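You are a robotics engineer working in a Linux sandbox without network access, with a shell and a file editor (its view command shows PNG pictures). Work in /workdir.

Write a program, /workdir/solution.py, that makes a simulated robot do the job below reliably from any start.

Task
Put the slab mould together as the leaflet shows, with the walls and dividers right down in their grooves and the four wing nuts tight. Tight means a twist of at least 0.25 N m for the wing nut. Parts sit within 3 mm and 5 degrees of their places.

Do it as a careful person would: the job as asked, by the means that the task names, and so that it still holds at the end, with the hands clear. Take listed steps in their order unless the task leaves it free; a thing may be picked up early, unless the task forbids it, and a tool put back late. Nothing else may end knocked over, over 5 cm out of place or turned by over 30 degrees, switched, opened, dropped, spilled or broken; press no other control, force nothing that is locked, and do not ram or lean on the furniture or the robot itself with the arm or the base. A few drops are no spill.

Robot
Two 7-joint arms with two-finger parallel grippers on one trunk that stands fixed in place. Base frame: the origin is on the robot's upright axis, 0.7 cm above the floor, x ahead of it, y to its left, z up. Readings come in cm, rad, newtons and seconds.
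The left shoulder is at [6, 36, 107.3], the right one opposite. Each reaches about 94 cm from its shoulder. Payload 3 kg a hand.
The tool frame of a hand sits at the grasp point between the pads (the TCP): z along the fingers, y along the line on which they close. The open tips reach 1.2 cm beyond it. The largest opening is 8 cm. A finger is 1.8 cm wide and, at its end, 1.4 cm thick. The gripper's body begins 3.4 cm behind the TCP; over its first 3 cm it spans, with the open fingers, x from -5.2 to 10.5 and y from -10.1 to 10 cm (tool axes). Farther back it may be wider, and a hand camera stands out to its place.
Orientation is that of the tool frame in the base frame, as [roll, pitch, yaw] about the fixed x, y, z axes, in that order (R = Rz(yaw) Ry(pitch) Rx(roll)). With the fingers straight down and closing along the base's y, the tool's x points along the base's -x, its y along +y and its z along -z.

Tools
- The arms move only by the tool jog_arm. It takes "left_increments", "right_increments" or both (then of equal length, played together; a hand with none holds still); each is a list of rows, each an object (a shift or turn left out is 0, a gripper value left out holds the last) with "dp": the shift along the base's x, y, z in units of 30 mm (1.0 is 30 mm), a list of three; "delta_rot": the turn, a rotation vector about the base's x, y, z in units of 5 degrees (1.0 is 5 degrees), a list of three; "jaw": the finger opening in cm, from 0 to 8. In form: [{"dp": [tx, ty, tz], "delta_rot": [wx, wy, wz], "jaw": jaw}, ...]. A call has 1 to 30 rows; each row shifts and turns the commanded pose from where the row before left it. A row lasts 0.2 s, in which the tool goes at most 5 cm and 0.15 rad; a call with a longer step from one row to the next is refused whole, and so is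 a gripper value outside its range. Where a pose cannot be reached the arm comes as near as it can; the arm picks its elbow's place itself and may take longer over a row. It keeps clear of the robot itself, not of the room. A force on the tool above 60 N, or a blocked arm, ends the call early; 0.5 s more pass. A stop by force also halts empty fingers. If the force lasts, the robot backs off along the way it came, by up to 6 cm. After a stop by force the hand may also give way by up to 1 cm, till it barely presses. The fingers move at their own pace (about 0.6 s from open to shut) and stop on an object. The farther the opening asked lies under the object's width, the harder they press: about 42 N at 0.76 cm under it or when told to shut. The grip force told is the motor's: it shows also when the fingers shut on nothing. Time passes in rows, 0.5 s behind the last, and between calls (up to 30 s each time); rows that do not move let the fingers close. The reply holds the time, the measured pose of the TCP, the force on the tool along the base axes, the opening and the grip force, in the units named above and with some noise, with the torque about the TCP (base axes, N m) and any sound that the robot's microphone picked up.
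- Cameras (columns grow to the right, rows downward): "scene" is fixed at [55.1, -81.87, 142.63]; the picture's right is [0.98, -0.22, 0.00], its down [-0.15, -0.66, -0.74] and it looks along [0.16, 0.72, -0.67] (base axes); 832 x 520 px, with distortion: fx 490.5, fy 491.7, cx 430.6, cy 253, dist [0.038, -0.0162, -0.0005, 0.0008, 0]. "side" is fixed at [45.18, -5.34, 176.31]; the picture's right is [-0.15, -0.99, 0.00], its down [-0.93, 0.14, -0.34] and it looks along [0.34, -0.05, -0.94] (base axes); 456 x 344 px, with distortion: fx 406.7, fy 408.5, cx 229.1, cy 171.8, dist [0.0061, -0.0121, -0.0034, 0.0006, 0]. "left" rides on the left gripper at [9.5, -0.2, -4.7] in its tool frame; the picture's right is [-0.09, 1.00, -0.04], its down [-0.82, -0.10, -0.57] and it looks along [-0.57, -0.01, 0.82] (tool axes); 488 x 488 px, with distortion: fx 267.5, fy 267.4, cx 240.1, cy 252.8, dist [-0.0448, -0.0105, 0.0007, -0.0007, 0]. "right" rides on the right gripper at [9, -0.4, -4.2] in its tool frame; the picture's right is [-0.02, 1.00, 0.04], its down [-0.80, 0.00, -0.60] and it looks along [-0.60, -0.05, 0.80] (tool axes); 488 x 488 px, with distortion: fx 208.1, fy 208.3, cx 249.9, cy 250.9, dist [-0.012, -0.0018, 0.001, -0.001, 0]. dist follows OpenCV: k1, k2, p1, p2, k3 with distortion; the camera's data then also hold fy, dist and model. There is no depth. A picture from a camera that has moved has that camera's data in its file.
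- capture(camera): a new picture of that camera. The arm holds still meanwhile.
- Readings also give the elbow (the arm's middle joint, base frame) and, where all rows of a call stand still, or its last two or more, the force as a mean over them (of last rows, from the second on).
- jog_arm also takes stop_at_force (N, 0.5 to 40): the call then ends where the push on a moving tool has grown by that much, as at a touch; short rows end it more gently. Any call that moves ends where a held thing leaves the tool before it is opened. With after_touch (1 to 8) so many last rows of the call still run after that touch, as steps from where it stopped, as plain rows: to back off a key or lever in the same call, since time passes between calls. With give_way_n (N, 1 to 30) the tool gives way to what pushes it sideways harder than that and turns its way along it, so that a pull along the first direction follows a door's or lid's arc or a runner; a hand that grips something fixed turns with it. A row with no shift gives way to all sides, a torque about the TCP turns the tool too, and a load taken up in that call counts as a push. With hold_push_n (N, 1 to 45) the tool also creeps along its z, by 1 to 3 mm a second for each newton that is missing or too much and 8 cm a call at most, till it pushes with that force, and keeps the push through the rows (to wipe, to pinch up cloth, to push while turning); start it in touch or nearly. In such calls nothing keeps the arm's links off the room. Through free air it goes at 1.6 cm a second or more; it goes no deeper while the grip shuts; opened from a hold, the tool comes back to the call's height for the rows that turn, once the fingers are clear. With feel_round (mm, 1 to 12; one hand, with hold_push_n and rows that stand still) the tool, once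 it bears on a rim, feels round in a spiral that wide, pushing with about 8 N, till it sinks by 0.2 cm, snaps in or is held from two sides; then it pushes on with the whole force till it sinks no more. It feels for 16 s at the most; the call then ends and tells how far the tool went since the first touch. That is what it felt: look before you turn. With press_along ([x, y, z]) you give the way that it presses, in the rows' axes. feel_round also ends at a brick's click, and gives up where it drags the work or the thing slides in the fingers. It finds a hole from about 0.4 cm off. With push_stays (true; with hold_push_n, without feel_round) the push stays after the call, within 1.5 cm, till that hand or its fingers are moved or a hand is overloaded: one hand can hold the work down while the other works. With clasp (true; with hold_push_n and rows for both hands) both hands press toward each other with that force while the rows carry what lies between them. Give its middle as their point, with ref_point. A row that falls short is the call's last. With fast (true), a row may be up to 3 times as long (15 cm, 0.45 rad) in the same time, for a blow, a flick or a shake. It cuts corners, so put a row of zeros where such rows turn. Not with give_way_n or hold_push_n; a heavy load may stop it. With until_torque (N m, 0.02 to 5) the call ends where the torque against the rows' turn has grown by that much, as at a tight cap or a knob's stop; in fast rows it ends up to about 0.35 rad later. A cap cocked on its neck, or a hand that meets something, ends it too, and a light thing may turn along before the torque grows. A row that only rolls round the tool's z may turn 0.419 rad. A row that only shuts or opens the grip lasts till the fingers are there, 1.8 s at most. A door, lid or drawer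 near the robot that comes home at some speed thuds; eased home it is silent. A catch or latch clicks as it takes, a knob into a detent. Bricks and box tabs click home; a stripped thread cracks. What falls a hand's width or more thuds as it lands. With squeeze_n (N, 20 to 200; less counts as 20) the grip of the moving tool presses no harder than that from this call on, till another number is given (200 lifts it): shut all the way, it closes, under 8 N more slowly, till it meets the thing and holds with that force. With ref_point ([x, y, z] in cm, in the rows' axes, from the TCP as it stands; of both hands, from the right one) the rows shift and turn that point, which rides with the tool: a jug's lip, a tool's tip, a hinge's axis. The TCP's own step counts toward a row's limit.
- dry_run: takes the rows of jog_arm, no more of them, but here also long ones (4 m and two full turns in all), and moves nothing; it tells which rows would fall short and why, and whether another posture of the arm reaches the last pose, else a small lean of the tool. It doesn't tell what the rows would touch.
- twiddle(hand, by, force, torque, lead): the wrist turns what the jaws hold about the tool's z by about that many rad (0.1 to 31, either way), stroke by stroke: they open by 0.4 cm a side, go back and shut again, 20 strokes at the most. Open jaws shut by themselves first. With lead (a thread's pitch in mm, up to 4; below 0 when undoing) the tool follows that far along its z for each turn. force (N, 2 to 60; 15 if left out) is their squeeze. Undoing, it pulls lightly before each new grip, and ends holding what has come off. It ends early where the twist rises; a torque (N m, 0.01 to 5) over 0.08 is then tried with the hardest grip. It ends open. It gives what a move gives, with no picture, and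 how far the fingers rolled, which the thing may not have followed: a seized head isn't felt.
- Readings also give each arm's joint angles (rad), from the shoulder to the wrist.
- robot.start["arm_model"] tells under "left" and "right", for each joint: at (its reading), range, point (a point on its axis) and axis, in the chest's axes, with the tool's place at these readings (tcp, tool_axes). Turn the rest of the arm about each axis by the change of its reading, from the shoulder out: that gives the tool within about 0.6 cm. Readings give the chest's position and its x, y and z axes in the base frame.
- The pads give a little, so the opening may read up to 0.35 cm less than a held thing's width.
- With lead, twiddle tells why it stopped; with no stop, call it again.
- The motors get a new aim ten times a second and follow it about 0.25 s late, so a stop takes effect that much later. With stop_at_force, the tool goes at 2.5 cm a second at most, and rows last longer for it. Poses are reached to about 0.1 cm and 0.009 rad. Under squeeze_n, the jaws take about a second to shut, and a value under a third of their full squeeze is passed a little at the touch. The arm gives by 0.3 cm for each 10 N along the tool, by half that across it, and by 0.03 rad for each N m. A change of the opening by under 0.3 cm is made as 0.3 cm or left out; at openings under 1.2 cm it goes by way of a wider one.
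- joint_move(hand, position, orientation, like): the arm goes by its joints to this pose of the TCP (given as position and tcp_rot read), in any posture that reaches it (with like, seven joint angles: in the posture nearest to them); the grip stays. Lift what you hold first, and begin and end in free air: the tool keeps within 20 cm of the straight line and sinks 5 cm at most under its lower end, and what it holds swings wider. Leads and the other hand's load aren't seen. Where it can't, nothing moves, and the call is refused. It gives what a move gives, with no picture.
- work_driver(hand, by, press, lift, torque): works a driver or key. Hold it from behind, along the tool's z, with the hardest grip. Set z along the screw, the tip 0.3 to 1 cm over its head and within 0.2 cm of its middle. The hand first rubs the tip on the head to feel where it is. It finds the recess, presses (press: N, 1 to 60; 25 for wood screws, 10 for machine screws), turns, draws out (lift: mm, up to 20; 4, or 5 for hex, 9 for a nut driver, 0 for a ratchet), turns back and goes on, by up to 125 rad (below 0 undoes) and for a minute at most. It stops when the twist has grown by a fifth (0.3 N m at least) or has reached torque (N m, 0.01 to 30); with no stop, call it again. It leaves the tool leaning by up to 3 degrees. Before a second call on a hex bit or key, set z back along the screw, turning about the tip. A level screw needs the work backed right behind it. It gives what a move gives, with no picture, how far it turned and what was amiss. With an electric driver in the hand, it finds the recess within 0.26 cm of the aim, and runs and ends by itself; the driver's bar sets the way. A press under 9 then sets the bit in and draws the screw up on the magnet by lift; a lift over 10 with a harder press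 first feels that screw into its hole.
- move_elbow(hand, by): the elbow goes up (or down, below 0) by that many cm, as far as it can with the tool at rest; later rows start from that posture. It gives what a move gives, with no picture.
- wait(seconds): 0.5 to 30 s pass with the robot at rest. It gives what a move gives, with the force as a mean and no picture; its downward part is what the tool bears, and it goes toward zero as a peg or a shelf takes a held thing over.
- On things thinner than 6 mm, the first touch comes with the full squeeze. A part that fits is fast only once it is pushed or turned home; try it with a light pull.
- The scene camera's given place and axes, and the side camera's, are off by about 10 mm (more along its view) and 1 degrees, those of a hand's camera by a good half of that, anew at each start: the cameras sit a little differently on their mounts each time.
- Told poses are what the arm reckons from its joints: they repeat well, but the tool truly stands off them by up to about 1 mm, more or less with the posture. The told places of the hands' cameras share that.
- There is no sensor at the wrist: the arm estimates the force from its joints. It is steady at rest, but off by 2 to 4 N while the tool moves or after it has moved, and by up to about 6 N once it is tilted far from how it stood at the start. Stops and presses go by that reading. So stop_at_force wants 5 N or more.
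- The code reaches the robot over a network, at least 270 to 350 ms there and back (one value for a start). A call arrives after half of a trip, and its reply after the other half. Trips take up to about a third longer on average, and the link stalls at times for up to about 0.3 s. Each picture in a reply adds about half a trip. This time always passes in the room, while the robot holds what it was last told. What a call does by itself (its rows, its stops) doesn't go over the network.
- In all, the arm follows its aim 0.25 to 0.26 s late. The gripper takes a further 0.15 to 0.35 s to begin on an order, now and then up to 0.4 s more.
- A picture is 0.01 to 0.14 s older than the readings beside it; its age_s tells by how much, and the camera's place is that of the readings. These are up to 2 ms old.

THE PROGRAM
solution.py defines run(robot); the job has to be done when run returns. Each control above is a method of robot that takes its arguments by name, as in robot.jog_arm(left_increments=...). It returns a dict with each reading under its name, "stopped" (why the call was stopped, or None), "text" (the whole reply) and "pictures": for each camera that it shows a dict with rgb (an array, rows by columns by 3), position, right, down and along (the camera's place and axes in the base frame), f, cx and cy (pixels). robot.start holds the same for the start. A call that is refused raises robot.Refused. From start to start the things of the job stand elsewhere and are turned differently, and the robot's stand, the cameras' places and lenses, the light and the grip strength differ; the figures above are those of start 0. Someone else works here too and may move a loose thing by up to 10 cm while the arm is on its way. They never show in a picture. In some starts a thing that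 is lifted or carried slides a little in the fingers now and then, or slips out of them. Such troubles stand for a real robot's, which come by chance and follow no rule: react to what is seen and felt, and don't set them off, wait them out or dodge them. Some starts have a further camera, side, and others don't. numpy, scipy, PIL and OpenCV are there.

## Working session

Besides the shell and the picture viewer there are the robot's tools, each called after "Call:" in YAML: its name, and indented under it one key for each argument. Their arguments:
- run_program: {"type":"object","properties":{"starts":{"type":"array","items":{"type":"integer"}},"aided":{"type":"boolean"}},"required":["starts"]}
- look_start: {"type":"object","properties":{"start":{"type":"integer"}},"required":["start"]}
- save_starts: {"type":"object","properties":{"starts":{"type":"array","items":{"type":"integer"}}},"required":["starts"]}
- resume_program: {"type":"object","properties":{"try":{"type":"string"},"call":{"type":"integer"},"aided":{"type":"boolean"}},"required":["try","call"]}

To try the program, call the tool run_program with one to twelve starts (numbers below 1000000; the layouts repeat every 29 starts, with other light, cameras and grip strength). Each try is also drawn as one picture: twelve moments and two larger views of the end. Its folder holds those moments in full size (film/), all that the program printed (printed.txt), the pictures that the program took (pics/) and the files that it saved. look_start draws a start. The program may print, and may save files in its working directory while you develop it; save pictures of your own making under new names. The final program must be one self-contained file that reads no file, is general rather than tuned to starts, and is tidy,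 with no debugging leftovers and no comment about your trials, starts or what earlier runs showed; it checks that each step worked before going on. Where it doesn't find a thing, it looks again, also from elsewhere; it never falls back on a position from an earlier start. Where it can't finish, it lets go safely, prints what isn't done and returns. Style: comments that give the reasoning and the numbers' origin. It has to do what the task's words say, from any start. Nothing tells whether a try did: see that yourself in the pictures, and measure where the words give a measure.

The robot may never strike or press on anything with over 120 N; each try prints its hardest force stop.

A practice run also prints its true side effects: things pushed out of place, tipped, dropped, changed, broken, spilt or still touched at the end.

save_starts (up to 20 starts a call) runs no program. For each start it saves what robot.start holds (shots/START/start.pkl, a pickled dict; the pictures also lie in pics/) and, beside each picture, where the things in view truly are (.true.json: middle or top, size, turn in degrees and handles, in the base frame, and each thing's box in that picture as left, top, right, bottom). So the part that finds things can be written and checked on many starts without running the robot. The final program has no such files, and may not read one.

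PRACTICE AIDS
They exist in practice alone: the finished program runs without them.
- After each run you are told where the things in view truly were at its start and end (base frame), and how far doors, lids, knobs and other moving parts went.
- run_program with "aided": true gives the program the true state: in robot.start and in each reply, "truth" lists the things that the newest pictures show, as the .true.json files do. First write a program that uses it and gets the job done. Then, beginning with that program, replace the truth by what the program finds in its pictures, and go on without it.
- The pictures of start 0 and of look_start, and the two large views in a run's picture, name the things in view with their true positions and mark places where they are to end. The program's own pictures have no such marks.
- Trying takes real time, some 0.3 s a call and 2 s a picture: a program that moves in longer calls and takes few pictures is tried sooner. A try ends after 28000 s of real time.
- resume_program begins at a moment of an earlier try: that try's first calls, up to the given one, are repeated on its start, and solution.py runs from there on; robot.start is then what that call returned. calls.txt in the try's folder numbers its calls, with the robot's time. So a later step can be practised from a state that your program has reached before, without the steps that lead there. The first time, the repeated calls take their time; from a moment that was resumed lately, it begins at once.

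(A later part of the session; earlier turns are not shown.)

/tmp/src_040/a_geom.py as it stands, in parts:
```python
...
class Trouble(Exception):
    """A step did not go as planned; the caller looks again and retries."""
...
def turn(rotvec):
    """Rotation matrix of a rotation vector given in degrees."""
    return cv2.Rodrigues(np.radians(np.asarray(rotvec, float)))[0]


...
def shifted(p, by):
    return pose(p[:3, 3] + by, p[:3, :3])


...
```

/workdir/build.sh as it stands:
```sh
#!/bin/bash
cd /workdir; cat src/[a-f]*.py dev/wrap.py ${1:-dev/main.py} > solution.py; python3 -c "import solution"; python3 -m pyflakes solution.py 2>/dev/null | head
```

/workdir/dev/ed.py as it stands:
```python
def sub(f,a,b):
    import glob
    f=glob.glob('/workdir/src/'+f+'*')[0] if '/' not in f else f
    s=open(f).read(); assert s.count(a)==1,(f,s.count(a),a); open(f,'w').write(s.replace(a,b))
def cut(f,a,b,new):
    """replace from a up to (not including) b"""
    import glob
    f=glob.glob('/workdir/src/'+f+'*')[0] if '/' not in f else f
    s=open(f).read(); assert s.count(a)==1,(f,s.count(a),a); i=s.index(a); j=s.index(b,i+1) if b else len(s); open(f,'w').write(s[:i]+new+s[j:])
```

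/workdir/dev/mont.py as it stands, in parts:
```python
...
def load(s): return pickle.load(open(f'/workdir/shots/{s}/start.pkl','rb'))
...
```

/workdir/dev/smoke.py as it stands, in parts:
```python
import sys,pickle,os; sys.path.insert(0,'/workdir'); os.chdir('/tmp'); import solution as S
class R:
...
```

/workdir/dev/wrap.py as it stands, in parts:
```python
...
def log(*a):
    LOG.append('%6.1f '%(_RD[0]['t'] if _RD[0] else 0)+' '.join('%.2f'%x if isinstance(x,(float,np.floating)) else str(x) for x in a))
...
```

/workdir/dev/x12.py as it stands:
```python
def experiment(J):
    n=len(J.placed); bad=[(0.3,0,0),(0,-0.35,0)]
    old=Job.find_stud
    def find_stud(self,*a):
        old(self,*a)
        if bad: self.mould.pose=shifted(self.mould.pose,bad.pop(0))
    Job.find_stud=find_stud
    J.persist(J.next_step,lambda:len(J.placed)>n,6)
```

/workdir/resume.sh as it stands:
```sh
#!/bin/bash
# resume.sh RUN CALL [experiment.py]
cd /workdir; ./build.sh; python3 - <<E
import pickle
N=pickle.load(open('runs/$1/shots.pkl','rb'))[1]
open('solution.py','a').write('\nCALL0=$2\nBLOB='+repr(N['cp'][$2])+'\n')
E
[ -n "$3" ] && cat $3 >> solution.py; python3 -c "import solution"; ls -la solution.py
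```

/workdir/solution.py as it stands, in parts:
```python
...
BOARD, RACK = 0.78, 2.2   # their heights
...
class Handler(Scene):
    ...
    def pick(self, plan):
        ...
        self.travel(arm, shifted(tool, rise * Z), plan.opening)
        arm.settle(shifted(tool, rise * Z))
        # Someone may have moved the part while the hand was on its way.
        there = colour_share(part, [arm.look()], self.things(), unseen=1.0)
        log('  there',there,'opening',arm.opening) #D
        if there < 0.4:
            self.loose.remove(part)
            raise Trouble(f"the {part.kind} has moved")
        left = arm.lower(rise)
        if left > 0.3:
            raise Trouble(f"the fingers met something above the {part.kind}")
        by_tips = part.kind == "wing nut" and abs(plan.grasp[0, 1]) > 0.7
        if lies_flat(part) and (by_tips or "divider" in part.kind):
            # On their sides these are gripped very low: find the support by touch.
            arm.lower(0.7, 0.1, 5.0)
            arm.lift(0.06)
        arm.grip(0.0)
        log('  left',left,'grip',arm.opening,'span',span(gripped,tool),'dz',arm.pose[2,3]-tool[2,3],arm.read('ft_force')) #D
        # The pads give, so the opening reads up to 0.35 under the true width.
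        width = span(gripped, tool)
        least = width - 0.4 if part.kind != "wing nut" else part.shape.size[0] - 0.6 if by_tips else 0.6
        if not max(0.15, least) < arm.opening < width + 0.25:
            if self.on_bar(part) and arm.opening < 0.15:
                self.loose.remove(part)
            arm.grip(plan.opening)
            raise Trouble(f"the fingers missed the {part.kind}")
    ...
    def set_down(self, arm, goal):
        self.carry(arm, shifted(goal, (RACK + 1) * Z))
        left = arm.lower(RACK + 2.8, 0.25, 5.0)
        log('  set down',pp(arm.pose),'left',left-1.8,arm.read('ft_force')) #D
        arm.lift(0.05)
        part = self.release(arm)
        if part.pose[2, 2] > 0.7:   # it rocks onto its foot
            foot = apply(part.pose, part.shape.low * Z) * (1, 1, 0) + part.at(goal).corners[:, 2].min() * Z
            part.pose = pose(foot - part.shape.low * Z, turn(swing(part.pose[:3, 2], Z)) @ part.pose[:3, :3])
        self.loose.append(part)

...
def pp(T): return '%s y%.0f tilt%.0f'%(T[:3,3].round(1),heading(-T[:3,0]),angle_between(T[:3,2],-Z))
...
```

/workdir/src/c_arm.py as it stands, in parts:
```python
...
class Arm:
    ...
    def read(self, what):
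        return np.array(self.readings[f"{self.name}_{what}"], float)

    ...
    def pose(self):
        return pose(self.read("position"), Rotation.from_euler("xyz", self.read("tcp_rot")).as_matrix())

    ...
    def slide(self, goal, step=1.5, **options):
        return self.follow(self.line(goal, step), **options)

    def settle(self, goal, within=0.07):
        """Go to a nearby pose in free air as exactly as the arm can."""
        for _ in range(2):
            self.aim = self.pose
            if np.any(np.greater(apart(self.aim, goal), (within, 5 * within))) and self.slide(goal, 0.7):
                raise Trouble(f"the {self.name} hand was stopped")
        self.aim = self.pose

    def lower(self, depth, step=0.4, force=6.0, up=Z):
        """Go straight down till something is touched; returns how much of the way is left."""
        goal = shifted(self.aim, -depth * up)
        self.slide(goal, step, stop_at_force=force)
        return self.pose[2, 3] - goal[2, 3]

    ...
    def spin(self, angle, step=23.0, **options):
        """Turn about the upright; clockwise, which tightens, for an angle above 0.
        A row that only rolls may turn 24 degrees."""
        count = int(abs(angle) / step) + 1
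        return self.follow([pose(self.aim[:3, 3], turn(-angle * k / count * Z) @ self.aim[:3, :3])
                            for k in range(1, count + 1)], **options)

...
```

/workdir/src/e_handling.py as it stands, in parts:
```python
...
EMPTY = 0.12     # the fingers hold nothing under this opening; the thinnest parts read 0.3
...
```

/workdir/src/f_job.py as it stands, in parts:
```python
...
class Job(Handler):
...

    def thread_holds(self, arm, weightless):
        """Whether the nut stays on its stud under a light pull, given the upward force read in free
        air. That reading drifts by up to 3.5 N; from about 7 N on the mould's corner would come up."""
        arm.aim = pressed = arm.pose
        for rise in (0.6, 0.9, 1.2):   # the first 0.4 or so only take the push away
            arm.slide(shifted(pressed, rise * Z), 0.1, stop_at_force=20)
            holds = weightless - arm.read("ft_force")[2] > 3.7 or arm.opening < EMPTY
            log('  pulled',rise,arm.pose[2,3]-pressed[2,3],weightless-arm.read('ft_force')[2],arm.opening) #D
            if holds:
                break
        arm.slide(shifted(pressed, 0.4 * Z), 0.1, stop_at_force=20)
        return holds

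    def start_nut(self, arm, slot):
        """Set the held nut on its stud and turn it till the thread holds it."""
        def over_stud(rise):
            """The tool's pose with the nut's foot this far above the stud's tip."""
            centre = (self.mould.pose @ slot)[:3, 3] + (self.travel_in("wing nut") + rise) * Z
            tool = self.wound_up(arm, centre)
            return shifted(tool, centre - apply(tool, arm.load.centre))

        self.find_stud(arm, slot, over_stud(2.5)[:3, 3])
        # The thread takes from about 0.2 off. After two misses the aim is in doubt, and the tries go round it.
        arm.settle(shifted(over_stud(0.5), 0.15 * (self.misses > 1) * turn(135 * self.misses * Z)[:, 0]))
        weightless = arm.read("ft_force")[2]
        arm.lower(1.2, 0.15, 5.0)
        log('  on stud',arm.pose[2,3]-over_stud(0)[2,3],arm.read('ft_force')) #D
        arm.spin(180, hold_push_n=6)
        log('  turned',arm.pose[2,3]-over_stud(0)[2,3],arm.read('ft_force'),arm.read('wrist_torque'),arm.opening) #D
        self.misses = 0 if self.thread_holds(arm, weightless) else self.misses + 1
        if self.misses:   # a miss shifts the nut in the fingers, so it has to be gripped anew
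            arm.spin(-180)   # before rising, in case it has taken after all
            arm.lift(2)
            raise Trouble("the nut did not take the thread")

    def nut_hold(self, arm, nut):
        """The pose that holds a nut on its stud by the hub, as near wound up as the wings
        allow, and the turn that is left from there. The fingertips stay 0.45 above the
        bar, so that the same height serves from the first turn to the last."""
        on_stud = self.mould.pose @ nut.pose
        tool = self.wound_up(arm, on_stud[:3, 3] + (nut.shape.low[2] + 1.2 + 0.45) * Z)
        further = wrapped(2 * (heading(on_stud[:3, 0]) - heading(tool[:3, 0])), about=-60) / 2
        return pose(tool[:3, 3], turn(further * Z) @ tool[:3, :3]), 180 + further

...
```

```bash
cd /workdir && cat > /tmp/e.py <<'EOF'
exec(open('dev/ed.py').read())
cut('f_','    def thread_holds(self, arm, weightless):','    def start_nut(','''    def thread_holds(self, arm, weightless):
        """Whether the nut stays on its stud under a light pull; if not, it ends lifted off. The force
        read after rising in free air, `weightless`, repeats to about 1 N; from 7 N on the mould's
        corner comes up."""
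        arm.aim = pressed = arm.pose
        for rise in (0.6, 0.9, 1.2, 1.8):   # the first 0.4 or so only take the push away
            arm.slide(shifted(pressed, rise * Z), 0.1, stop_at_force=20)
            log('  pulled',rise,arm.pose[2,3]-pressed[2,3],weightless-arm.read('ft_force')[2],arm.opening) #D
            if weightless - arm.read("ft_force")[2] > 3.7 or arm.opening < EMPTY:
                arm.slide(shifted(pressed, 0.5 * Z), 0.1, stop_at_force=20)
                return True
        return False

''')
cut('f_','        self.find_stud(arm, slot, over_stud(2.5)[:3, 3])','    def nut_hold(','''        self.find_stud(arm, slot, over_stud(2.5)[:3, 3])
        arm.slide(shifted(arm.aim, 0.5 * Z), 0.1)
        weightless = arm.read("ft_force")[2]
        # The thread takes from about 0.2 off. After two misses the aim is in doubt, and the tries go round it.
        arm.settle(shifted(over_stud(0.5), 0.15 * (self.misses > 1) * turn(135 * self.misses * Z)[:, 0]))
        arm.lower(1.2, 0.15, 5.0)
        log('  on stud',arm.pose[2,3]-over_stud(0)[2,3],arm.read('ft_force')) #D
        arm.spin(180, hold_push_n=6)
        log('  turned',arm.pose[2,3]-over_stud(0)[2,3],arm.read('ft_force'),arm.read('wrist_torque'),arm.opening) #D
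        self.misses = 0 if self.thread_holds(arm, weightless) else self.misses + 1
        if self.misses:   # a miss shifts the nut in the fingers, so it has to be gripped anew
            raise Trouble("the nut did not take the thread")

''')
EOF
python3 /tmp/e.py; ./resume.sh 040_start322 450 dev/x12.py
```

```text
-rw-r--r-- 1 agent agent 374217 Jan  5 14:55 solution.py
```

Call:
resume_program:
  try: "040_start322"
  call: 450

```text
start 322: the program ran to its end; ended at 1371 s after 155 calls; force stops 0; side effects: none; picture: runs/050_start322/film.png
truly, at the start (base frame, cm): slab mould base middle [77.9, -3.8, 78.2], turned -175.0 degrees; long mould wall middle [75.5, 34.1, 77.0], turned -166.0 degrees; short mould wall middle [83.7, 25.5, 77.0], turned -166.0 degrees; long white divider middle [72.3, -25.3, 76.7], turned -165.0 degrees; short blue divider middle [74.4, -33.3, 76.7], turned -166.0 degrees; clamp bar middle [75.5, -41.5, 74.9], turned -169.0 degrees; long mould wall middle [76.7, 29.3, 77.0], turned -166.0 degrees; short mould wall middle [84.9, 20.8, 77.0], turned 14.0 degrees; long white divider middle [74.8, -28.4, 76.7], turned -170.0 degrees; short blue divider middle [75.4, -37.2, 76.7], turned -165.0 degrees; clamp bar middle [85.9, -43.3, 74.9], turned -167.0 degrees; wing nut middle [71.3, 21.4, 75.3], turned 105.0 degrees; wing nut middle [73.5, 15.6, 75.0], turned 132.0 degrees; wing nut middle [67.3, 23.4, 75.3], turned -107.0 degrees; wing nut middle [64.7, 14.5, 75.0], turned 41.0 degrees; wall board middle [77.4, 26.5, 74.6], turned -76.0 degrees
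truly, at the end (base frame, cm): slab mould base middle [66.1, -5.7, 78.2], turned -165.0 degrees; long mould wall middle [68.1, -13.6, 77.9], turned 15.0 degrees; short mould wall middle [76.8, -2.9, 77.9], turned 105.0 degrees; long white divider middle [65.4, -3.3, 78.2], turned -165.0 degrees; short blue divider middle [62.6, -6.7, 78.2], turned -75.0 degrees; clamp bar middle [55.4, -8.5, 81.3], turned -75.0 degrees; long mould wall middle [64.0, 2.1, 77.9], turned -165.0 degrees; short mould wall middle [55.4, -8.6, 77.9], turned -75.0 degrees; long white divider middle [66.7, -8.2, 78.2], turned -165.0 degrees; short blue divider middle [69.5, -4.8, 78.2], turned -75.0 degrees; clamp bar middle [76.8, -2.9, 81.3], turned -75.0 degrees; wing nut middle [71.6, 21.3, 75.3], turned 107.0 degrees; wing nut middle [52.8, 1.2, 83.3], turned -160.0 degrees; wing nut middle [58.0, -18.3, 83.3], turned 8.0 degrees; wing nut middle [64.6, 14.5, 75.0], turned 41.0 degrees; wall board middle [77.4, 26.5, 74.6], turned -76.0 degrees
Trying again: the nut did not take the thread
Trying again: the nut did not take the thread
```

```bash
cd /workdir; grep "stud\|pulled\|turned\|pick \|TROUBLE" runs/050_start322/log.txt | cut -c1-130; cat src/a_geom.py; sed -n 1,123p src/b1_shapes.py
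```

```text
1069.6 pick left wing nut [71.4 21.4 75.7] y-75 tilt0 off [0.   0.   0.37] open 2.87 cost 1.71
1091.4   stud [ 0.02  0.18 -0.08] 0.71
1099.0   on stud -0.34 [ 0.7 -0.3 -2.4]
1102.0   turned -0.40 [-1.4 -3.1  5.1] [-0.01  0.12  0.26] 1.34
1104.1   pulled 0.60 0.23 -2.10 1.34
1105.7   pulled 0.90 0.52 -0.80 1.34
1107.1   pulled 1.20 0.77 -0.50 1.32
1109.2   pulled 1.80 1.41 0.20 1.32
1109.2 TROUBLE the nut did not take the thread
1138.5 pick left wing nut [71.6 21.5 75.7] y-75 tilt0 off [0.   0.   0.37] open 2.87 cost 5.71
1159.9   stud [-0.02  0.23 -0.06] 0.77
1168.7   on stud -0.34 [ 0.6  0.2 -3.7]
1171.7   turned -0.46 [-5.1 -2.8  5.3] [0.16 0.33 0.15] 1.34
1173.7   pulled 0.60 0.27 2.50 1.34
1175.3   pulled 0.90 0.52 2.00 1.34
1176.8   pulled 1.20 0.87 0.80 1.34
1178.8   pulled 1.80 1.44 1.90 1.34
1178.8 TROUBLE the nut did not take the thread
1219.5 pick left wing nut [73.9 15.8 75.9] y-138 tilt10 off [0.15 0.81 0.3 ] open 4.93 cost 4.79
1265.9 pick left wing nut [78.4 33.9 75.7] y-51 tilt0 off [0.   0.   0.37] open 2.87 cost 1.71
1289.1   stud [-0.01  0.19 -0.09] 0.70
1297.6   on stud -0.21 [-2.6 -0.1 -0.8]
1300.6   turned -0.44 [-14.    7.2   8.4] [-0.08  0.27  0.16] 1.34
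1302.6   pulled 0.60 0.16 -2.00 1.34
1304.2   pulled 0.90 0.17 6.40 1.34
"""Assemble the slab mould in the leaflet's order, using the two hand cameras.

Lengths are in cm and angles in degrees unless a name or comment says otherwise.
A pose is a 4 x 4 matrix in the robot's base frame.
"""
import collections
import contextlib
import copy
import functools
import itertools

import cv2
import numpy as np
from scipy import ndimage
from scipy.spatial import ConvexHull, KDTree
from scipy.spatial.transform import Rotation

X, Y, Z = np.eye(3)


class Trouble(Exception):
    """A step did not go as planned; the caller looks again and retries."""


# --------------------------------------------------------------------------
# Poses
# --------------------------------------------------------------------------

def unit(v):
    v = np.asarray(v, float)
    return v / (np.linalg.norm(v, axis=-1, keepdims=True) + 1e-12)


def turn(rotvec):
    """Rotation matrix of a rotation vector given in degrees."""
    return cv2.Rodrigues(np.radians(np.asarray(rotvec, float)))[0]


def rotvec_of(rotation):
    return np.degrees(Rotation.from_matrix(rotation).as_rotvec())


def pose(at=(0, 0, 0), rotation=None):
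    result = np.eye(4)
    result[:3, 3] = at
    if rotation is not None:
        result[:3, :3] = rotation
    return result


def inverse(p):
    return pose(-p[:3, :3].T @ p[:3, 3], p[:3, :3].T)


def apply(p, points):
    return np.asarray(points, float) @ p[:3, :3].T + p[:3, 3]


def shifted(p, by):
    return pose(p[:3, 3] + by, p[:3, :3])


def nudged(p, step):
    """The pose after a shift step[:3] and a turn step[3:6] in its own axes."""
    return p @ pose(step[:3], turn(step[3:6]))


def heading(v):
    return float(np.degrees(np.arctan2(v[1], v[0])))


def angle_between(a, b):
    return float(np.degrees(np.arccos(np.clip(unit(a) @ unit(b), -1, 1))))


def swing(a, b):
    """Rotation vector of the shortest turn from direction a to direction b."""
    return unit(np.cross(a, b)) * angle_between(a, b)


def wrapped(angle, about=0.0):
    return (angle - about + 180) % 360 - 180 + about


def apart(a, b):
    """Distance and angle between two poses."""
    return (float(np.linalg.norm(a[:3, 3] - b[:3, 3])),
            float(np.linalg.norm(rotvec_of(a[:3, :3] @ b[:3, :3].T))))


def between(a, b, share):
    return pose(a[:3, 3] + share * (b[:3, 3] - a[:3, 3]),
                turn(share * rotvec_of(b[:3, :3] @ a[:3, :3].T)) @ a[:3, :3])


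def hand_pose(at, yaw=0.0, lean=0.0):
    """Fingers down, the camera facing `yaw`; `lean` swings the tips that way."""
    return pose(at, turn(yaw * Z) @ turn(-lean * Y) @ np.diag([-1.0, 1.0, -1.0]))




# --------------------------------------------------------------------------
# Shapes of the kit and of the gripper
# --------------------------------------------------------------------------

class Shape:
    """A union of convex solids, with sample points along its outer edges."""

    def __init__(self, solids, scale=1.0, spacing=0.5, above=-np.inf):
        self.solids = [np.unique(np.array(corners, float), axis=0) for corners in solids]
        hulls = [np.unique(ConvexHull(corners).equations.round(6), axis=0) for corners in self.solids]
        self.planes = np.concatenate(hulls)
        self.firsts = np.cumsum([0] + [len(planes) for planes in hulls[:-1]])
        points, normals = [], []
        for corners, planes in zip(self.solids, hulls):
            touching = abs(corners @ planes[:, :3].T + planes[:, 3]) < 1e-3
            for pair in itertools.combinations(range(len(planes)), 2):
                ends = corners[touching[:, pair].all(1)]
                if len(ends) == 2:
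                    count = int(np.linalg.norm(ends[1] - ends[0]) / spacing) + 1
                    points += list(ends[0] + np.outer((np.arange(count) + 0.5) / count, ends[1] - ends[0]))
                    normals += [planes[pair, :3]] * count
        points, normals = np.array(points), np.array(normals)
        # Where another solid continues one of the two faces there is no edge.
        free = np.all([self.outside(points + np.array(mix) @ normals) > 0
                       for mix in ((0.02, 0.02), (0.02, -0.01), (-0.01, 0.02))], axis=0)
        free &= points[:, 2] > above
        self.points, self.normals = points[free], normals[free]
        self.tangents = unit(np.cross(self.normals[:, 0], self.normals[:, 1]))
        # A blunt edge shows only where it is part of the outline.
        self.sharp = (self.normals[:, 0] * self.normals[:, 1]).sum(1) < 0.3
        self.scale = 1.0
        self.resize(scale)

    def resize(self, factor):
        self.scale *= factor
        self.points = self.points * factor
        self.planes[:, 3] *= factor
        self.solids = [corners * factor for corners in self.solids]
        self.corners = np.concatenate(self.solids)
        self.low, self.high = self.corners.min(0), self.corners.max(0)
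        self.size = self.high - self.low

    def outside(self, points):
        """How far points lie outside (a lower bound; below 0 inside)."""
        heights = points @ self.planes[:, :3].T + self.planes[:, 3]
        return np.maximum.reduceat(heights, self.firsts, axis=1).min(1)

    def hides(self, eye, points, margin):
        """Which lines of sight from the eye to the points pass through the shape."""
        rays = (points - eye).T + 1e-9
        a, b = (self.low - margin - eye)[:, None] / rays, (self.high + margin - eye)[:, None] / rays
        hidden = np.minimum(a, b).max(0, initial=0) < np.maximum(a, b).min(0, initial=1)
        if hidden.any():   # only lines through the bounding box need the full test
            rate = rays.T[hidden] @ self.planes[:, :3].T + 1e-12
            crossing = (margin - self.planes[:, :3] @ eye - self.planes[:, 3]) / rate
            enters = np.maximum.reduceat(np.where(rate < 0, crossing, 0), self.firsts, axis=1).clip(0, None)
            leaves = np.minimum.reduceat(np.where(rate > 0, crossing, 1), self.firsts, axis=1).clip(None, 1)
            hidden[hidden] = (enters < leaves).any(1)
        return hidden


class Body:
    """A shape of some kind at a pose."""

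    def __init__(self, kind, shape, at):
        self.kind, self.shape, self.pose = kind, shape, at

    def at(self, other_pose):
        return Body(self.kind, self.shape, other_pose)

    @property
    def centre(self):
        return self.pose[:3, 3]

    @property
    def points(self):
        return apply(self.pose, self.shape.points)

    @property
    def corners(self):
        return apply(self.pose, self.shape.corners)

    def outside(self, points):
        return self.shape.outside(apply(inverse(self.pose), points))

    def hides(self, eye, points, margin):
        back = inverse(self.pose)
        return self.shape.hides(apply(back, eye), apply(back, points), margin)

    def gap(self, others, enough=1.0):
        """The smallest distance to other bodies, counted up to `enough`."""
        least = enough
        for other in others:
            for a, b in ((self, other), (other, self)):
                points = apply(inverse(a.pose) @ b.pose, b.shape.points)
                near = ((points > a.shape.low - enough) & (points < a.shape.high + enough)).all(1)
                if near.any():
                    least = min(least, a.shape.outside(points[near]).min())
        return least


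def box(*spans):
    """Corners of a box; each span is (low, high), or a length about zero."""
    return list(itertools.product(*[s if np.ndim(s) else (-s / 2, s / 2) for s in spans]))


def rod(x, y, diameter, heights, sides=12):
    return [(x + diameter / 2 * np.cos(a), y + diameter / 2 * np.sin(a), z)
            for a in np.arange(sides) * 2 * np.pi / sides for z in heights]


def combed(size, at, width, y=None, z=None):
    """The three blocks that two cuts of this width at x = -at and +at leave."""
    spans = ((-size[0] / 2, -at - width / 2), 2 * at - width, (at + width / 2, size[0] / 2))
    return [box(span, y or size[1], z or size[2]) for span in spans]


# The kit's proportions, for a base 29.6 long. Kits differ in size by some
# percent, all parts alike, so the scale is measured on the base. The base's
# origin is the middle of its white floor, a part's origin is its own middle.
SIZES = {"base": (29.6, 23.2, 2.25), "long wall": (26.9, 1.2, 5.6), "short wall": (16.2, 1.2, 5.6),
```

```bash
cd /workdir && cat > /tmp/s.py <<'EOF'
import pickle,numpy as np,glob
np.set_printoptions(precision=2,suppress=True)
R={'left':[],'right':[]}
for r in sorted(glob.glob('runs/046_*')+glob.glob('runs/040_*')+glob.glob('runs/038_*')):
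    try: C=pickle.load(open(r+'/shots.pkl','rb'))[1]['calls']
    except Exception: continue
    for k,c in enumerate(C):
        if c[4]=={'hold_push_n':6} and c[3]==8 and k+1<len(C):
            a,b,s=C[k-1],C[k+1],C[k-2]
            P=lambda c:np.array(c[6])[:3,3]
            R[c[2]].append(np.r_[(P(a)-P(s))[:2],(P(c)-P(s))[:2],(P(b)-P(s))[:2],(np.array(c[10])-s[10])[:2],(np.array(b[10])-s[10])[:2]])
for k,v in R.items():
    v=np.array(v); print(k,len(v)); 
    if len(v): print(' touch xy, turned xy, pulled xy, f turned, f pulled\n',v.mean(0),'\n',v.std(0))
EOF
OMP_NUM_THREADS=1 python3 /tmp/s.py
```

```text
left 115
 touch xy, turned xy, pulled xy, f turned, f pulled
 [-0.    0.   -0.05 -0.02 -0.04 -0.   -3.43  1.23 -0.19 -0.68] 
 [0.03 0.03 0.09 0.05 0.07 0.05 2.63 1.84 2.34 1.56]
right 29
 touch xy, turned xy, pulled xy, f turned, f pulled
 [ 0.01 -0.01 -0.   -0.02 -0.03 -0.02 -2.36 -1.48  0.39 -0.21] 
 [0.03 0.04 0.07 0.09 0.06 0.08 2.61 1.71 2.2  1.78]
```

```bash
cd /workdir && cat > final.sh <<'EOF'
#!/bin/bash
# builds the final, stripped solution.py
cd /workdir; cat src/[a-f]*.py | grep -v '#D$' | python3 -c "
import sys,re
s=sys.stdin.read()
s=re.sub(r'\n+(# -{20,}\n# .*\n# -{20,}\n)',r'\n\n\n\1',s)
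s=re.sub(r'\n{4,}','\n\n\n',s).rstrip()+'\n'
open('solution.py','w').write(s)"
python3 -c "import solution"; python3 -m pyflakes solution.py; wc solution.py
EOF
chmod +x final.sh; cat > /tmp/e.py <<'EOF'
exec(open('dev/ed.py').read())
sub('e_','''        left = arm.lower(RACK + 2.8, 0.25, 5.0)
        log('  set down',pp(arm.pose),'left',left-1.8,arm.read('ft_force')) #D''','''        arm.lower(RACK + 2.8, 0.25, 5.0)
        log('  set down',pp(arm.pose),arm.read('ft_force')) #D''')
sub('e_','''        left = arm.lower(rise)
        if left > 0.3:''','''        if arm.lower(rise) > 0.3:''')
sub('e_',"log('  left',left,'grip'","log('  grip'")
EOF
python3 /tmp/e.py; ./final.sh; awk 'length>125' solution.py | wc -l; awk 'length>120' solution.py | wc -l; grep -n "log(\|NOTES\|_tb\|pp(\|open(\|pickle\|truth\|sleep" solution.py; grep -n -i "#.*\(start [0-9]\|trial\|run \|runs\|earlier\|tried\|seen in\)" solution.py; python3 - <<'EOF'
import ast,re,collections
s=open('/workdir/solution.py').read(); t=ast.parse(s)
names=[n.name for n in ast.walk(t) if isinstance(n,(ast.FunctionDef,ast.ClassDef))]
for n in t.body:
    if isinstance(n,ast.Assign):
        names+= [x.id for tg in n.targets for x in ast.walk(tg) if isinstance(x,ast.Name)]
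names+=[n.attr for n in ast.walk(t) if isinstance(n,ast.Attribute) and isinstance(n.ctx,ast.Store)]
print([n for n in set(names) if len(re.findall(r'\b'+n+r'\b',s))<2])
for f in ast.walk(t):
    if isinstance(f,ast.FunctionDef):
        loads={x.id for x in ast.walk(f) if isinstance(x,ast.Name) and isinstance(x.ctx,ast.Load)}
        st={x.id for x in ast.walk(f) if isinstance(x,ast.Name) and isinstance(x.ctx,ast.Store)}|{a.arg for a in f.args.args}
        u=st-loads-{'_'}
        if u: print(f.name,u)
EOF
```

```text
  2663  18067 144378 solution.py
11
29
336:            red, green, blue = np.moveaxis(np.log(self.light / self.arm.white + 0.01) / 2.2, 2, 0)
399:                             for image in (np.log(self.light + 0.02), self.likeness(material)))
681:            colours = np.log(sample(view.light, view.project(points[seen])) + 0.01)
947:            # A patch that runs into other brass or wood tells nothing of the nut's extent.
2108:            # It slides with under 10 N; much more means that it has run into something.
[]
agreed {'self'}
check_load {'self'}
release {'self'}
plan_pull {'rim'}
press_home {'self'}
wound_up {'self'}
thread_holds {'self'}
python3.13: No module named pyflakes
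```

```bash
cd /workdir && (sed -n 164,180p src/b1_shapes.py; cat src/b2_view.py) | grep -v '#D$'
```

```text
@functools.lru_cache(maxsize=None)
def finger_shape(opening):
    """Both fingers in the tool frame: pads 1.8 x 1.4, thickening toward the body."""
    inner = opening / 2
    return Shape([[(x, s * (inner + y), z) for x in (-wide, wide) for y, z in outline] for s in (-1, 1)
                  for wide, outline in ((0.9, ((0, 1.2), (1.4, 1.2), (1.45, -0.6), (0, -0.6))),
                                        (1.05, ((0, -0.6), (1.5, -0.6), (2.6, -2.3), (2.6, -3.4), (0, -3.4))))],
                 spacing=0.3)


PALM = Shape([box(4.2, 20.4, (-10, -3.4)), box((-5.2, -2), 3.2, (-8.4, -4.4))])
WRIST = Shape([box((2, 11), 3.2, (-9, -4.6)), rod(0, 0, 11, (-28, -10), 8)], spacing=1.0)


def gripper(tool, opening):
    """Fingers, palm, and the wrist with its camera, as bodies."""
    return [Body("hand", shape, tool) for shape in (finger_shape(round(opening, 1)), PALM, WRIST)]


# --------------------------------------------------------------------------
# Pictures, and fitting shapes to their edges
# --------------------------------------------------------------------------

class View:
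    """One picture of a hand camera, with the camera's pose and the hands in it."""

    def __init__(self, picture, arm, hands):
        self.arm, self.hands = arm, hands
        # Blur mixes light linearly, so edges are only unbiased with the gamma undone.
        self.light = (picture["rgb"].astype(np.float32) / 255) ** 2.2
        u, _, vt = np.linalg.svd(np.column_stack([picture["right"], picture["down"], picture["along"]]))
        self.told = pose(picture["position"], u @ vt)
        self.trim = np.zeros(6)   # the arm's own error in this posture
        self.focal = np.array([picture["f"], picture.get("fy", picture["f"])])
        self.middle = np.array([picture["cx"], picture["cy"]])
        self.distortion = np.array(picture.get("dist", np.zeros(5)), float)
        self.materials = {}

    @property
    def pose(self):
        return nudged(self.told, self.arm.mount + self.trim)

    def project(self, points):
        local = apply(inverse(self.pose), points)
        x, y = (np.clip(local[..., k] / np.maximum(local[..., 2], 1e-3), -1.5, 1.5) for k in (0, 1))
        k1, k2, p1, p2, k3 = self.distortion
        r = np.minimum(x * x + y * y, 2.5)
        radial = 1 + r * (k1 + r * (k2 + r * k3))
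        pixels = np.stack([x * radial + 2 * p1 * x * y + p2 * (r + 2 * x * x),
                           y * radial + 2 * p2 * x * y + p1 * (r + 2 * y * y)], -1) * self.focal + self.middle
        return np.where((r < 2.2)[..., None], pixels, -1000.0)

    def framed(self, pixels):
        return ((pixels > 3) & (pixels < np.array(self.light.shape[1::-1]) - 4)).all(-1)

    def sees(self, points, bodies=(), margin=0.1):
        """Which points are in the picture, and behind neither a hand nor a body."""
        eye = self.pose[:3, 3]
        seen = self.framed(self.project(points))
        for body in self.hands + list(bodies):
            if seen.any():
                seen[seen] = ~body.hides(eye, points[seen], 0.25 if body.kind == "hand" else margin)
        return seen

    def likeness(self, material):
        """A picture of how much each pixel looks like the material, from 0 to 1.

        Colours are log ratios against the base's white floor. Wood and brass have
        red over blue by 0.3 or more; the table has green over red by 0.2. Blue plastic
        has blue over the mean of the others by 0.2 or more, even in a sheen, the grey
        boards by up to 0.14. Light comes from above, so weighing by brightness sets top
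        faces off from side faces.
        """
        if material not in self.materials:
            red, green, blue = np.moveaxis(np.log(self.light / self.arm.white + 0.01) / 2.2, 2, 0)
            bright = np.exp(np.maximum(red, blue)).clip(0, 1.2)
            warm, cold = ramp(red - blue, 0.05, 0.3), ramp(blue - (red + green) / 2, 0.14, 0.28)
            tint = np.maximum(abs(red - green), abs(red - blue))
            slope = ndimage.gaussian_gradient_magnitude(green, 1.5) + ndimage.gaussian_gradient_magnitude(tint, 1.5)
            self.materials[material] = np.float32({
                "plain": ramp(slope, 0.05, 0.03) * (1 - warm) * (1 - cold),
                "pale wood": warm * bright, "dark wood": warm, "blue": cold * bright,
                "white": ramp(tint, 0.2, 0.1) * ramp(bright, 0.45, 1.1),
                "brass": warm * ramp(2 * green - red - blue, -0.02, 0.12),
                "table": ramp(green - red, 0.07, 0.13) * ramp(green - blue, -0.09, -0.04),
                "floor": ramp(np.exp(blue), 0.3, 0.75) - ramp(red - green, 0.1, 0.25)}[material])
        return self.materials[material]

    def edges(self, body, others):
        """The body's visible edge points: their pixels, the edge's normal in the
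        picture, and the pixels along that normal per cm that the point moves."""
        shape, eye = body.shape, self.pose[:3, 3]
        facing = np.einsum("nkc,nc->nk", shape.normals, apply(inverse(body.pose), eye) - shape.points) > 0
        shown = np.flatnonzero(facing.any(1) & (shape.sharp | ~facing.all(1)))
        lifted = apply(body.pose, shape.points[shown] + 0.02 * shape.normals[shown].sum(1))
        shown = shown[self.sees(lifted, [b for b in others if b is not body]) & ~body.hides(eye, lifted, 0)]
        points = apply(body.pose, shape.points[shown])
        pixels = self.project(points)
        slopes = (self.project(points[:, None] + 0.01 * np.eye(3)) - pixels[:, None]) / 0.01
        along = np.einsum("nc,ncp->np", shape.tangents[shown] @ body.pose[:3, :3].T, slopes)
        across = unit(along[:, ::-1] * (1, -1))
        # An edge that points at the camera has no length in the picture.
        keep = np.linalg.norm(along, axis=1) > 0.25 * np.linalg.norm(slopes, axis=(1, 2))
        return points[keep], pixels[keep], across[keep], np.einsum("ncp,np->nc", slopes, across)[keep]

    def contrast(self, pixels, across, reach, dark=0.02):
        """Relative change of colour per pixel, in half-pixel steps across each edge.
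        Edges between colours dimmer than `dark` count for little."""
        steps = np.arange(-2 * reach - 2, 2 * reach + 3) / 2
        line = pixels[:, None] + steps[:, None] * across[:, None]
        colours = sum(sample(self.light, line + k * across[:, None, ::-1] * (1, -1)) for k in (-1, 0, 1)) / 3
        level = ndimage.uniform_filter1d(colours.mean(2), 25, axis=1, mode="reflect") + dark
        change = ndimage.gaussian_filter1d(colours, 1.2, axis=1, order=1, mode="nearest")
        # Wood grain and shadows change brightness only, so a change of hue counts double.
        brightening = unit(colours) * (change * unit(colours)).sum(2, keepdims=True)
        return (np.linalg.norm(2 * change - brightening, axis=2) / level)[:, 2:-2]

    def offsets(self, pixels, across, reach, dark=0.02):
        """Pixels from each predicted edge to the likeliest real one, and a weight."""
        contrast = self.contrast(pixels, across, reach, dark)
        before, here, after = contrast[:, :-2], contrast[:, 1:-1], contrast[:, 2:]
        steps = np.arange(1 - 2 * reach, 2 * reach) / 2
        merit = np.where((here >= before) & (here > after), here * np.exp(-(steps / reach) ** 2), 0)
        best = (np.arange(len(pixels)), merit.argmax(1))
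        peak = (before - after)[best] / np.minimum((before - 2 * here + after)[best], -1e-6) / 4
        return steps[best[1]] + peak.clip(-0.25, 0.25), edginess(merit[best])

    def strokes(self, material, others):
        """The picture's most distinct straight edges that border on the material and belong
        to no known body: the rays to their two ends, and their strengths from 0 to 1."""
        detector, bright = cv2.createLineSegmentDetector(), np.uint8(255 * self.light ** (1 / 2.2))
        found = [detector.detect(bright[..., channel].copy())[0] for channel in (0, 2)]
        if any(lines is None for lines in found):
            return np.zeros((0, 2, 3)), np.zeros(0)
        ends = np.concatenate(found).reshape(-1, 2, 2)
        line, way = np.linspace(ends[:, 0], ends[:, 1], 9), ends[:, 1] - ends[:, 0]
        colours, likeness = ([sample(image, line + side * unit(way)[:, ::-1] * (1, -1)).mean(0) for side in (-1.5, 1.5)]
                             for image in (np.log(self.light + 0.02), self.likeness(material)))
        points = np.concatenate([body.points for body in others])
        known = KDTree(self.project(points[self.sees(points, others, -0.05)]))
        strengths = ramp(np.linalg.norm(colours[1] - colours[0], axis=1), 0.3, 0.8)   # less is wood grain
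        strengths *= (np.maximum(*likeness) > 0.2) & (np.median(known.query(line)[0], axis=0) > 2.5)
        best = np.argsort(-strengths * np.linalg.norm(way, axis=1))[:60]
        flat = cv2.undistortPoints((ends[best].reshape(-1, 1, 2) - self.middle) / self.focal, np.eye(3), self.distortion)
        return unit(np.c_[flat[:, 0], np.ones(len(flat))] @ self.pose[:3, :3].T).reshape(-1, 2, 3), strengths[best]


def sample(image, pixels):
    pixels = pixels.astype(np.float32)
    return cv2.remap(image, pixels[..., 0], pixels[..., 1], cv2.INTER_LINEAR, borderMode=cv2.BORDER_REPLICATE)


def ramp(values, zero, one):
    return np.clip((values - zero) / (one - zero), 0, 1)


def edginess(contrast):
    """0 for grain and noise (under about 0.1 a pixel), toward 1 for a clear edge."""
    return contrast ** 2 / (contrast ** 2 + 0.2 ** 2)


def leverage(frame, points, gradients):
    """Pixels that edge points move per cm and per degree of a frame's own motion."""
    pulls = gradients @ frame[:3, :3]
    return np.hstack([pulls, np.radians(np.cross(apply(inverse(frame), points), pulls))])


def hunt(body, views, others, spread):
    """Coarse search: try random steps of the given spread, keep what lies best on edges."""
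    spread, random = np.array(spread, float), np.random.default_rng(0)
    for share in (1.0, 0.3):
        levers, profiles, reach = [], [], 40
        for view in views:
            points, pixels, across, gradients = view.edges(body, others)
            if len(points):
                levers.append(leverage(body.pose, points, gradients))
                profiles.append(edginess(view.contrast(pixels, across, reach)))
        if not levers:
            return
        levers, profiles = np.concatenate(levers), np.concatenate(profiles)
        steps = np.zeros((1, 6))
        for width, blur in ((1.0, 3.0), (0.4, 2.0), (0.15, 1.0), (0.06, 0.5)):
            smooth = ndimage.gaussian_filter1d(profiles, blur, axis=1)
            smooth[:, [0, -1]] = 0
            # Changing only some axes at a time keeps what is already right.
            jumps = random.normal(size=(1200, 6)) * spread * share * width * (random.random((1200, 6)) < 0.6)
            steps = np.vstack([steps, steps[random.integers(len(steps), size=1200)] + jumps])
            columns = np.rint(2 * (steps @ levers.T + reach)).astype(int).clip(0, 4 * reach)
            merit = smooth[np.arange(len(levers)), columns].mean(1)
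            steps = steps[np.argsort(-merit)[:20]]
        body.pose = nudged(body.pose, steps[0])


def refine(spreads, views, others, mount=None, trim=None, reaches=(4, 3, 2, 2), dark=0.02):
    """Least-squares fit of edges. `spreads` gives each free body the doubt about its
    pose (6 numbers, a 7th for its scale); `mount` and `trim` free the cameras too."""
    spreads = dict(spreads)
    bodies = list(spreads)
    if mount is not None:
        spreads.update({view.arm: mount for view in views})
    if trim is not None:
        spreads.update({view: trim for view in views})
    ends = np.cumsum([len(spread) for spread in spreads.values()])
    columns = {key: slice(end - len(spreads[key]), end) for key, end in zip(spreads, ends)}
    doubt = np.concatenate(list(spreads.values()))
    moved = np.zeros(len(doubt))
    for reach in reaches:
        blocks = []
        for view, body in itertools.product(views, bodies):
            points, pixels, across, gradients = view.edges(body, list(others) + bodies)
            if len(points):
                rows = np.zeros((len(points), len(doubt)))
                growth = ((points - body.centre) * gradients).sum(1)
                rows[:, columns[body]] = np.c_[leverage(body.pose, points, gradients), growth][:, :len(spreads[body])]
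                for key in (view, view.arm):
                    if key in columns:
                        rows[:, columns[key]] = -leverage(view.pose, points, gradients)
                blocks.append((rows * doubt, *view.offsets(pixels, across, reach, dark)))
        if not blocks:
            return
        rows, offsets, strength = map(np.concatenate, zip(*blocks))
        step = np.zeros(len(doubt))
        for _ in range(6):
            # Neighbouring points share their errors, so each counts as good to 1 px only.
            weight = strength / (1 + ((offsets - rows @ step) / (reach / 5)) ** 2)
            step = np.linalg.solve((rows.T * weight) @ rows + np.eye(len(doubt)), (rows.T * weight) @ offsets - moved)
        moved += step
        for key, span in columns.items():
            change = (step * doubt)[span]
            if isinstance(key, Body):
                key.pose = nudged(key.pose, change)
                if len(change) > 6:
                    key.shape.resize(1 + change[6])
            elif isinstance(key, View):
                key.trim += change
            else:
                key.mount += change


def edge_share(body, views, others, known=()):
    """The share of the body's visible edges that the pictures confirm. Those that
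    fall on the edges of a `known` body prove nothing and are left out."""
    found = []
    for view in views:
        _, pixels, across, _ = view.edges(body, others)
        for other in known if len(pixels) else ():
            _, its_pixels, its_across, _ = view.edges(other, others)
            ways = pixels[:, None] - its_pixels
            own = ~((np.linalg.norm(ways, axis=2) < 5) & (abs((ways * its_across).sum(2)) < 1.5)
                    & (abs(across @ its_across.T) > 0.97)).any(1)
            pixels, across = pixels[own], across[own]
        if len(pixels):
            offsets, strength = view.offsets(pixels, across, 3)
            found += list((abs(offsets) < 1.0) & (strength > 0.2))
    return sum(found) / (len(found) + 5)
```

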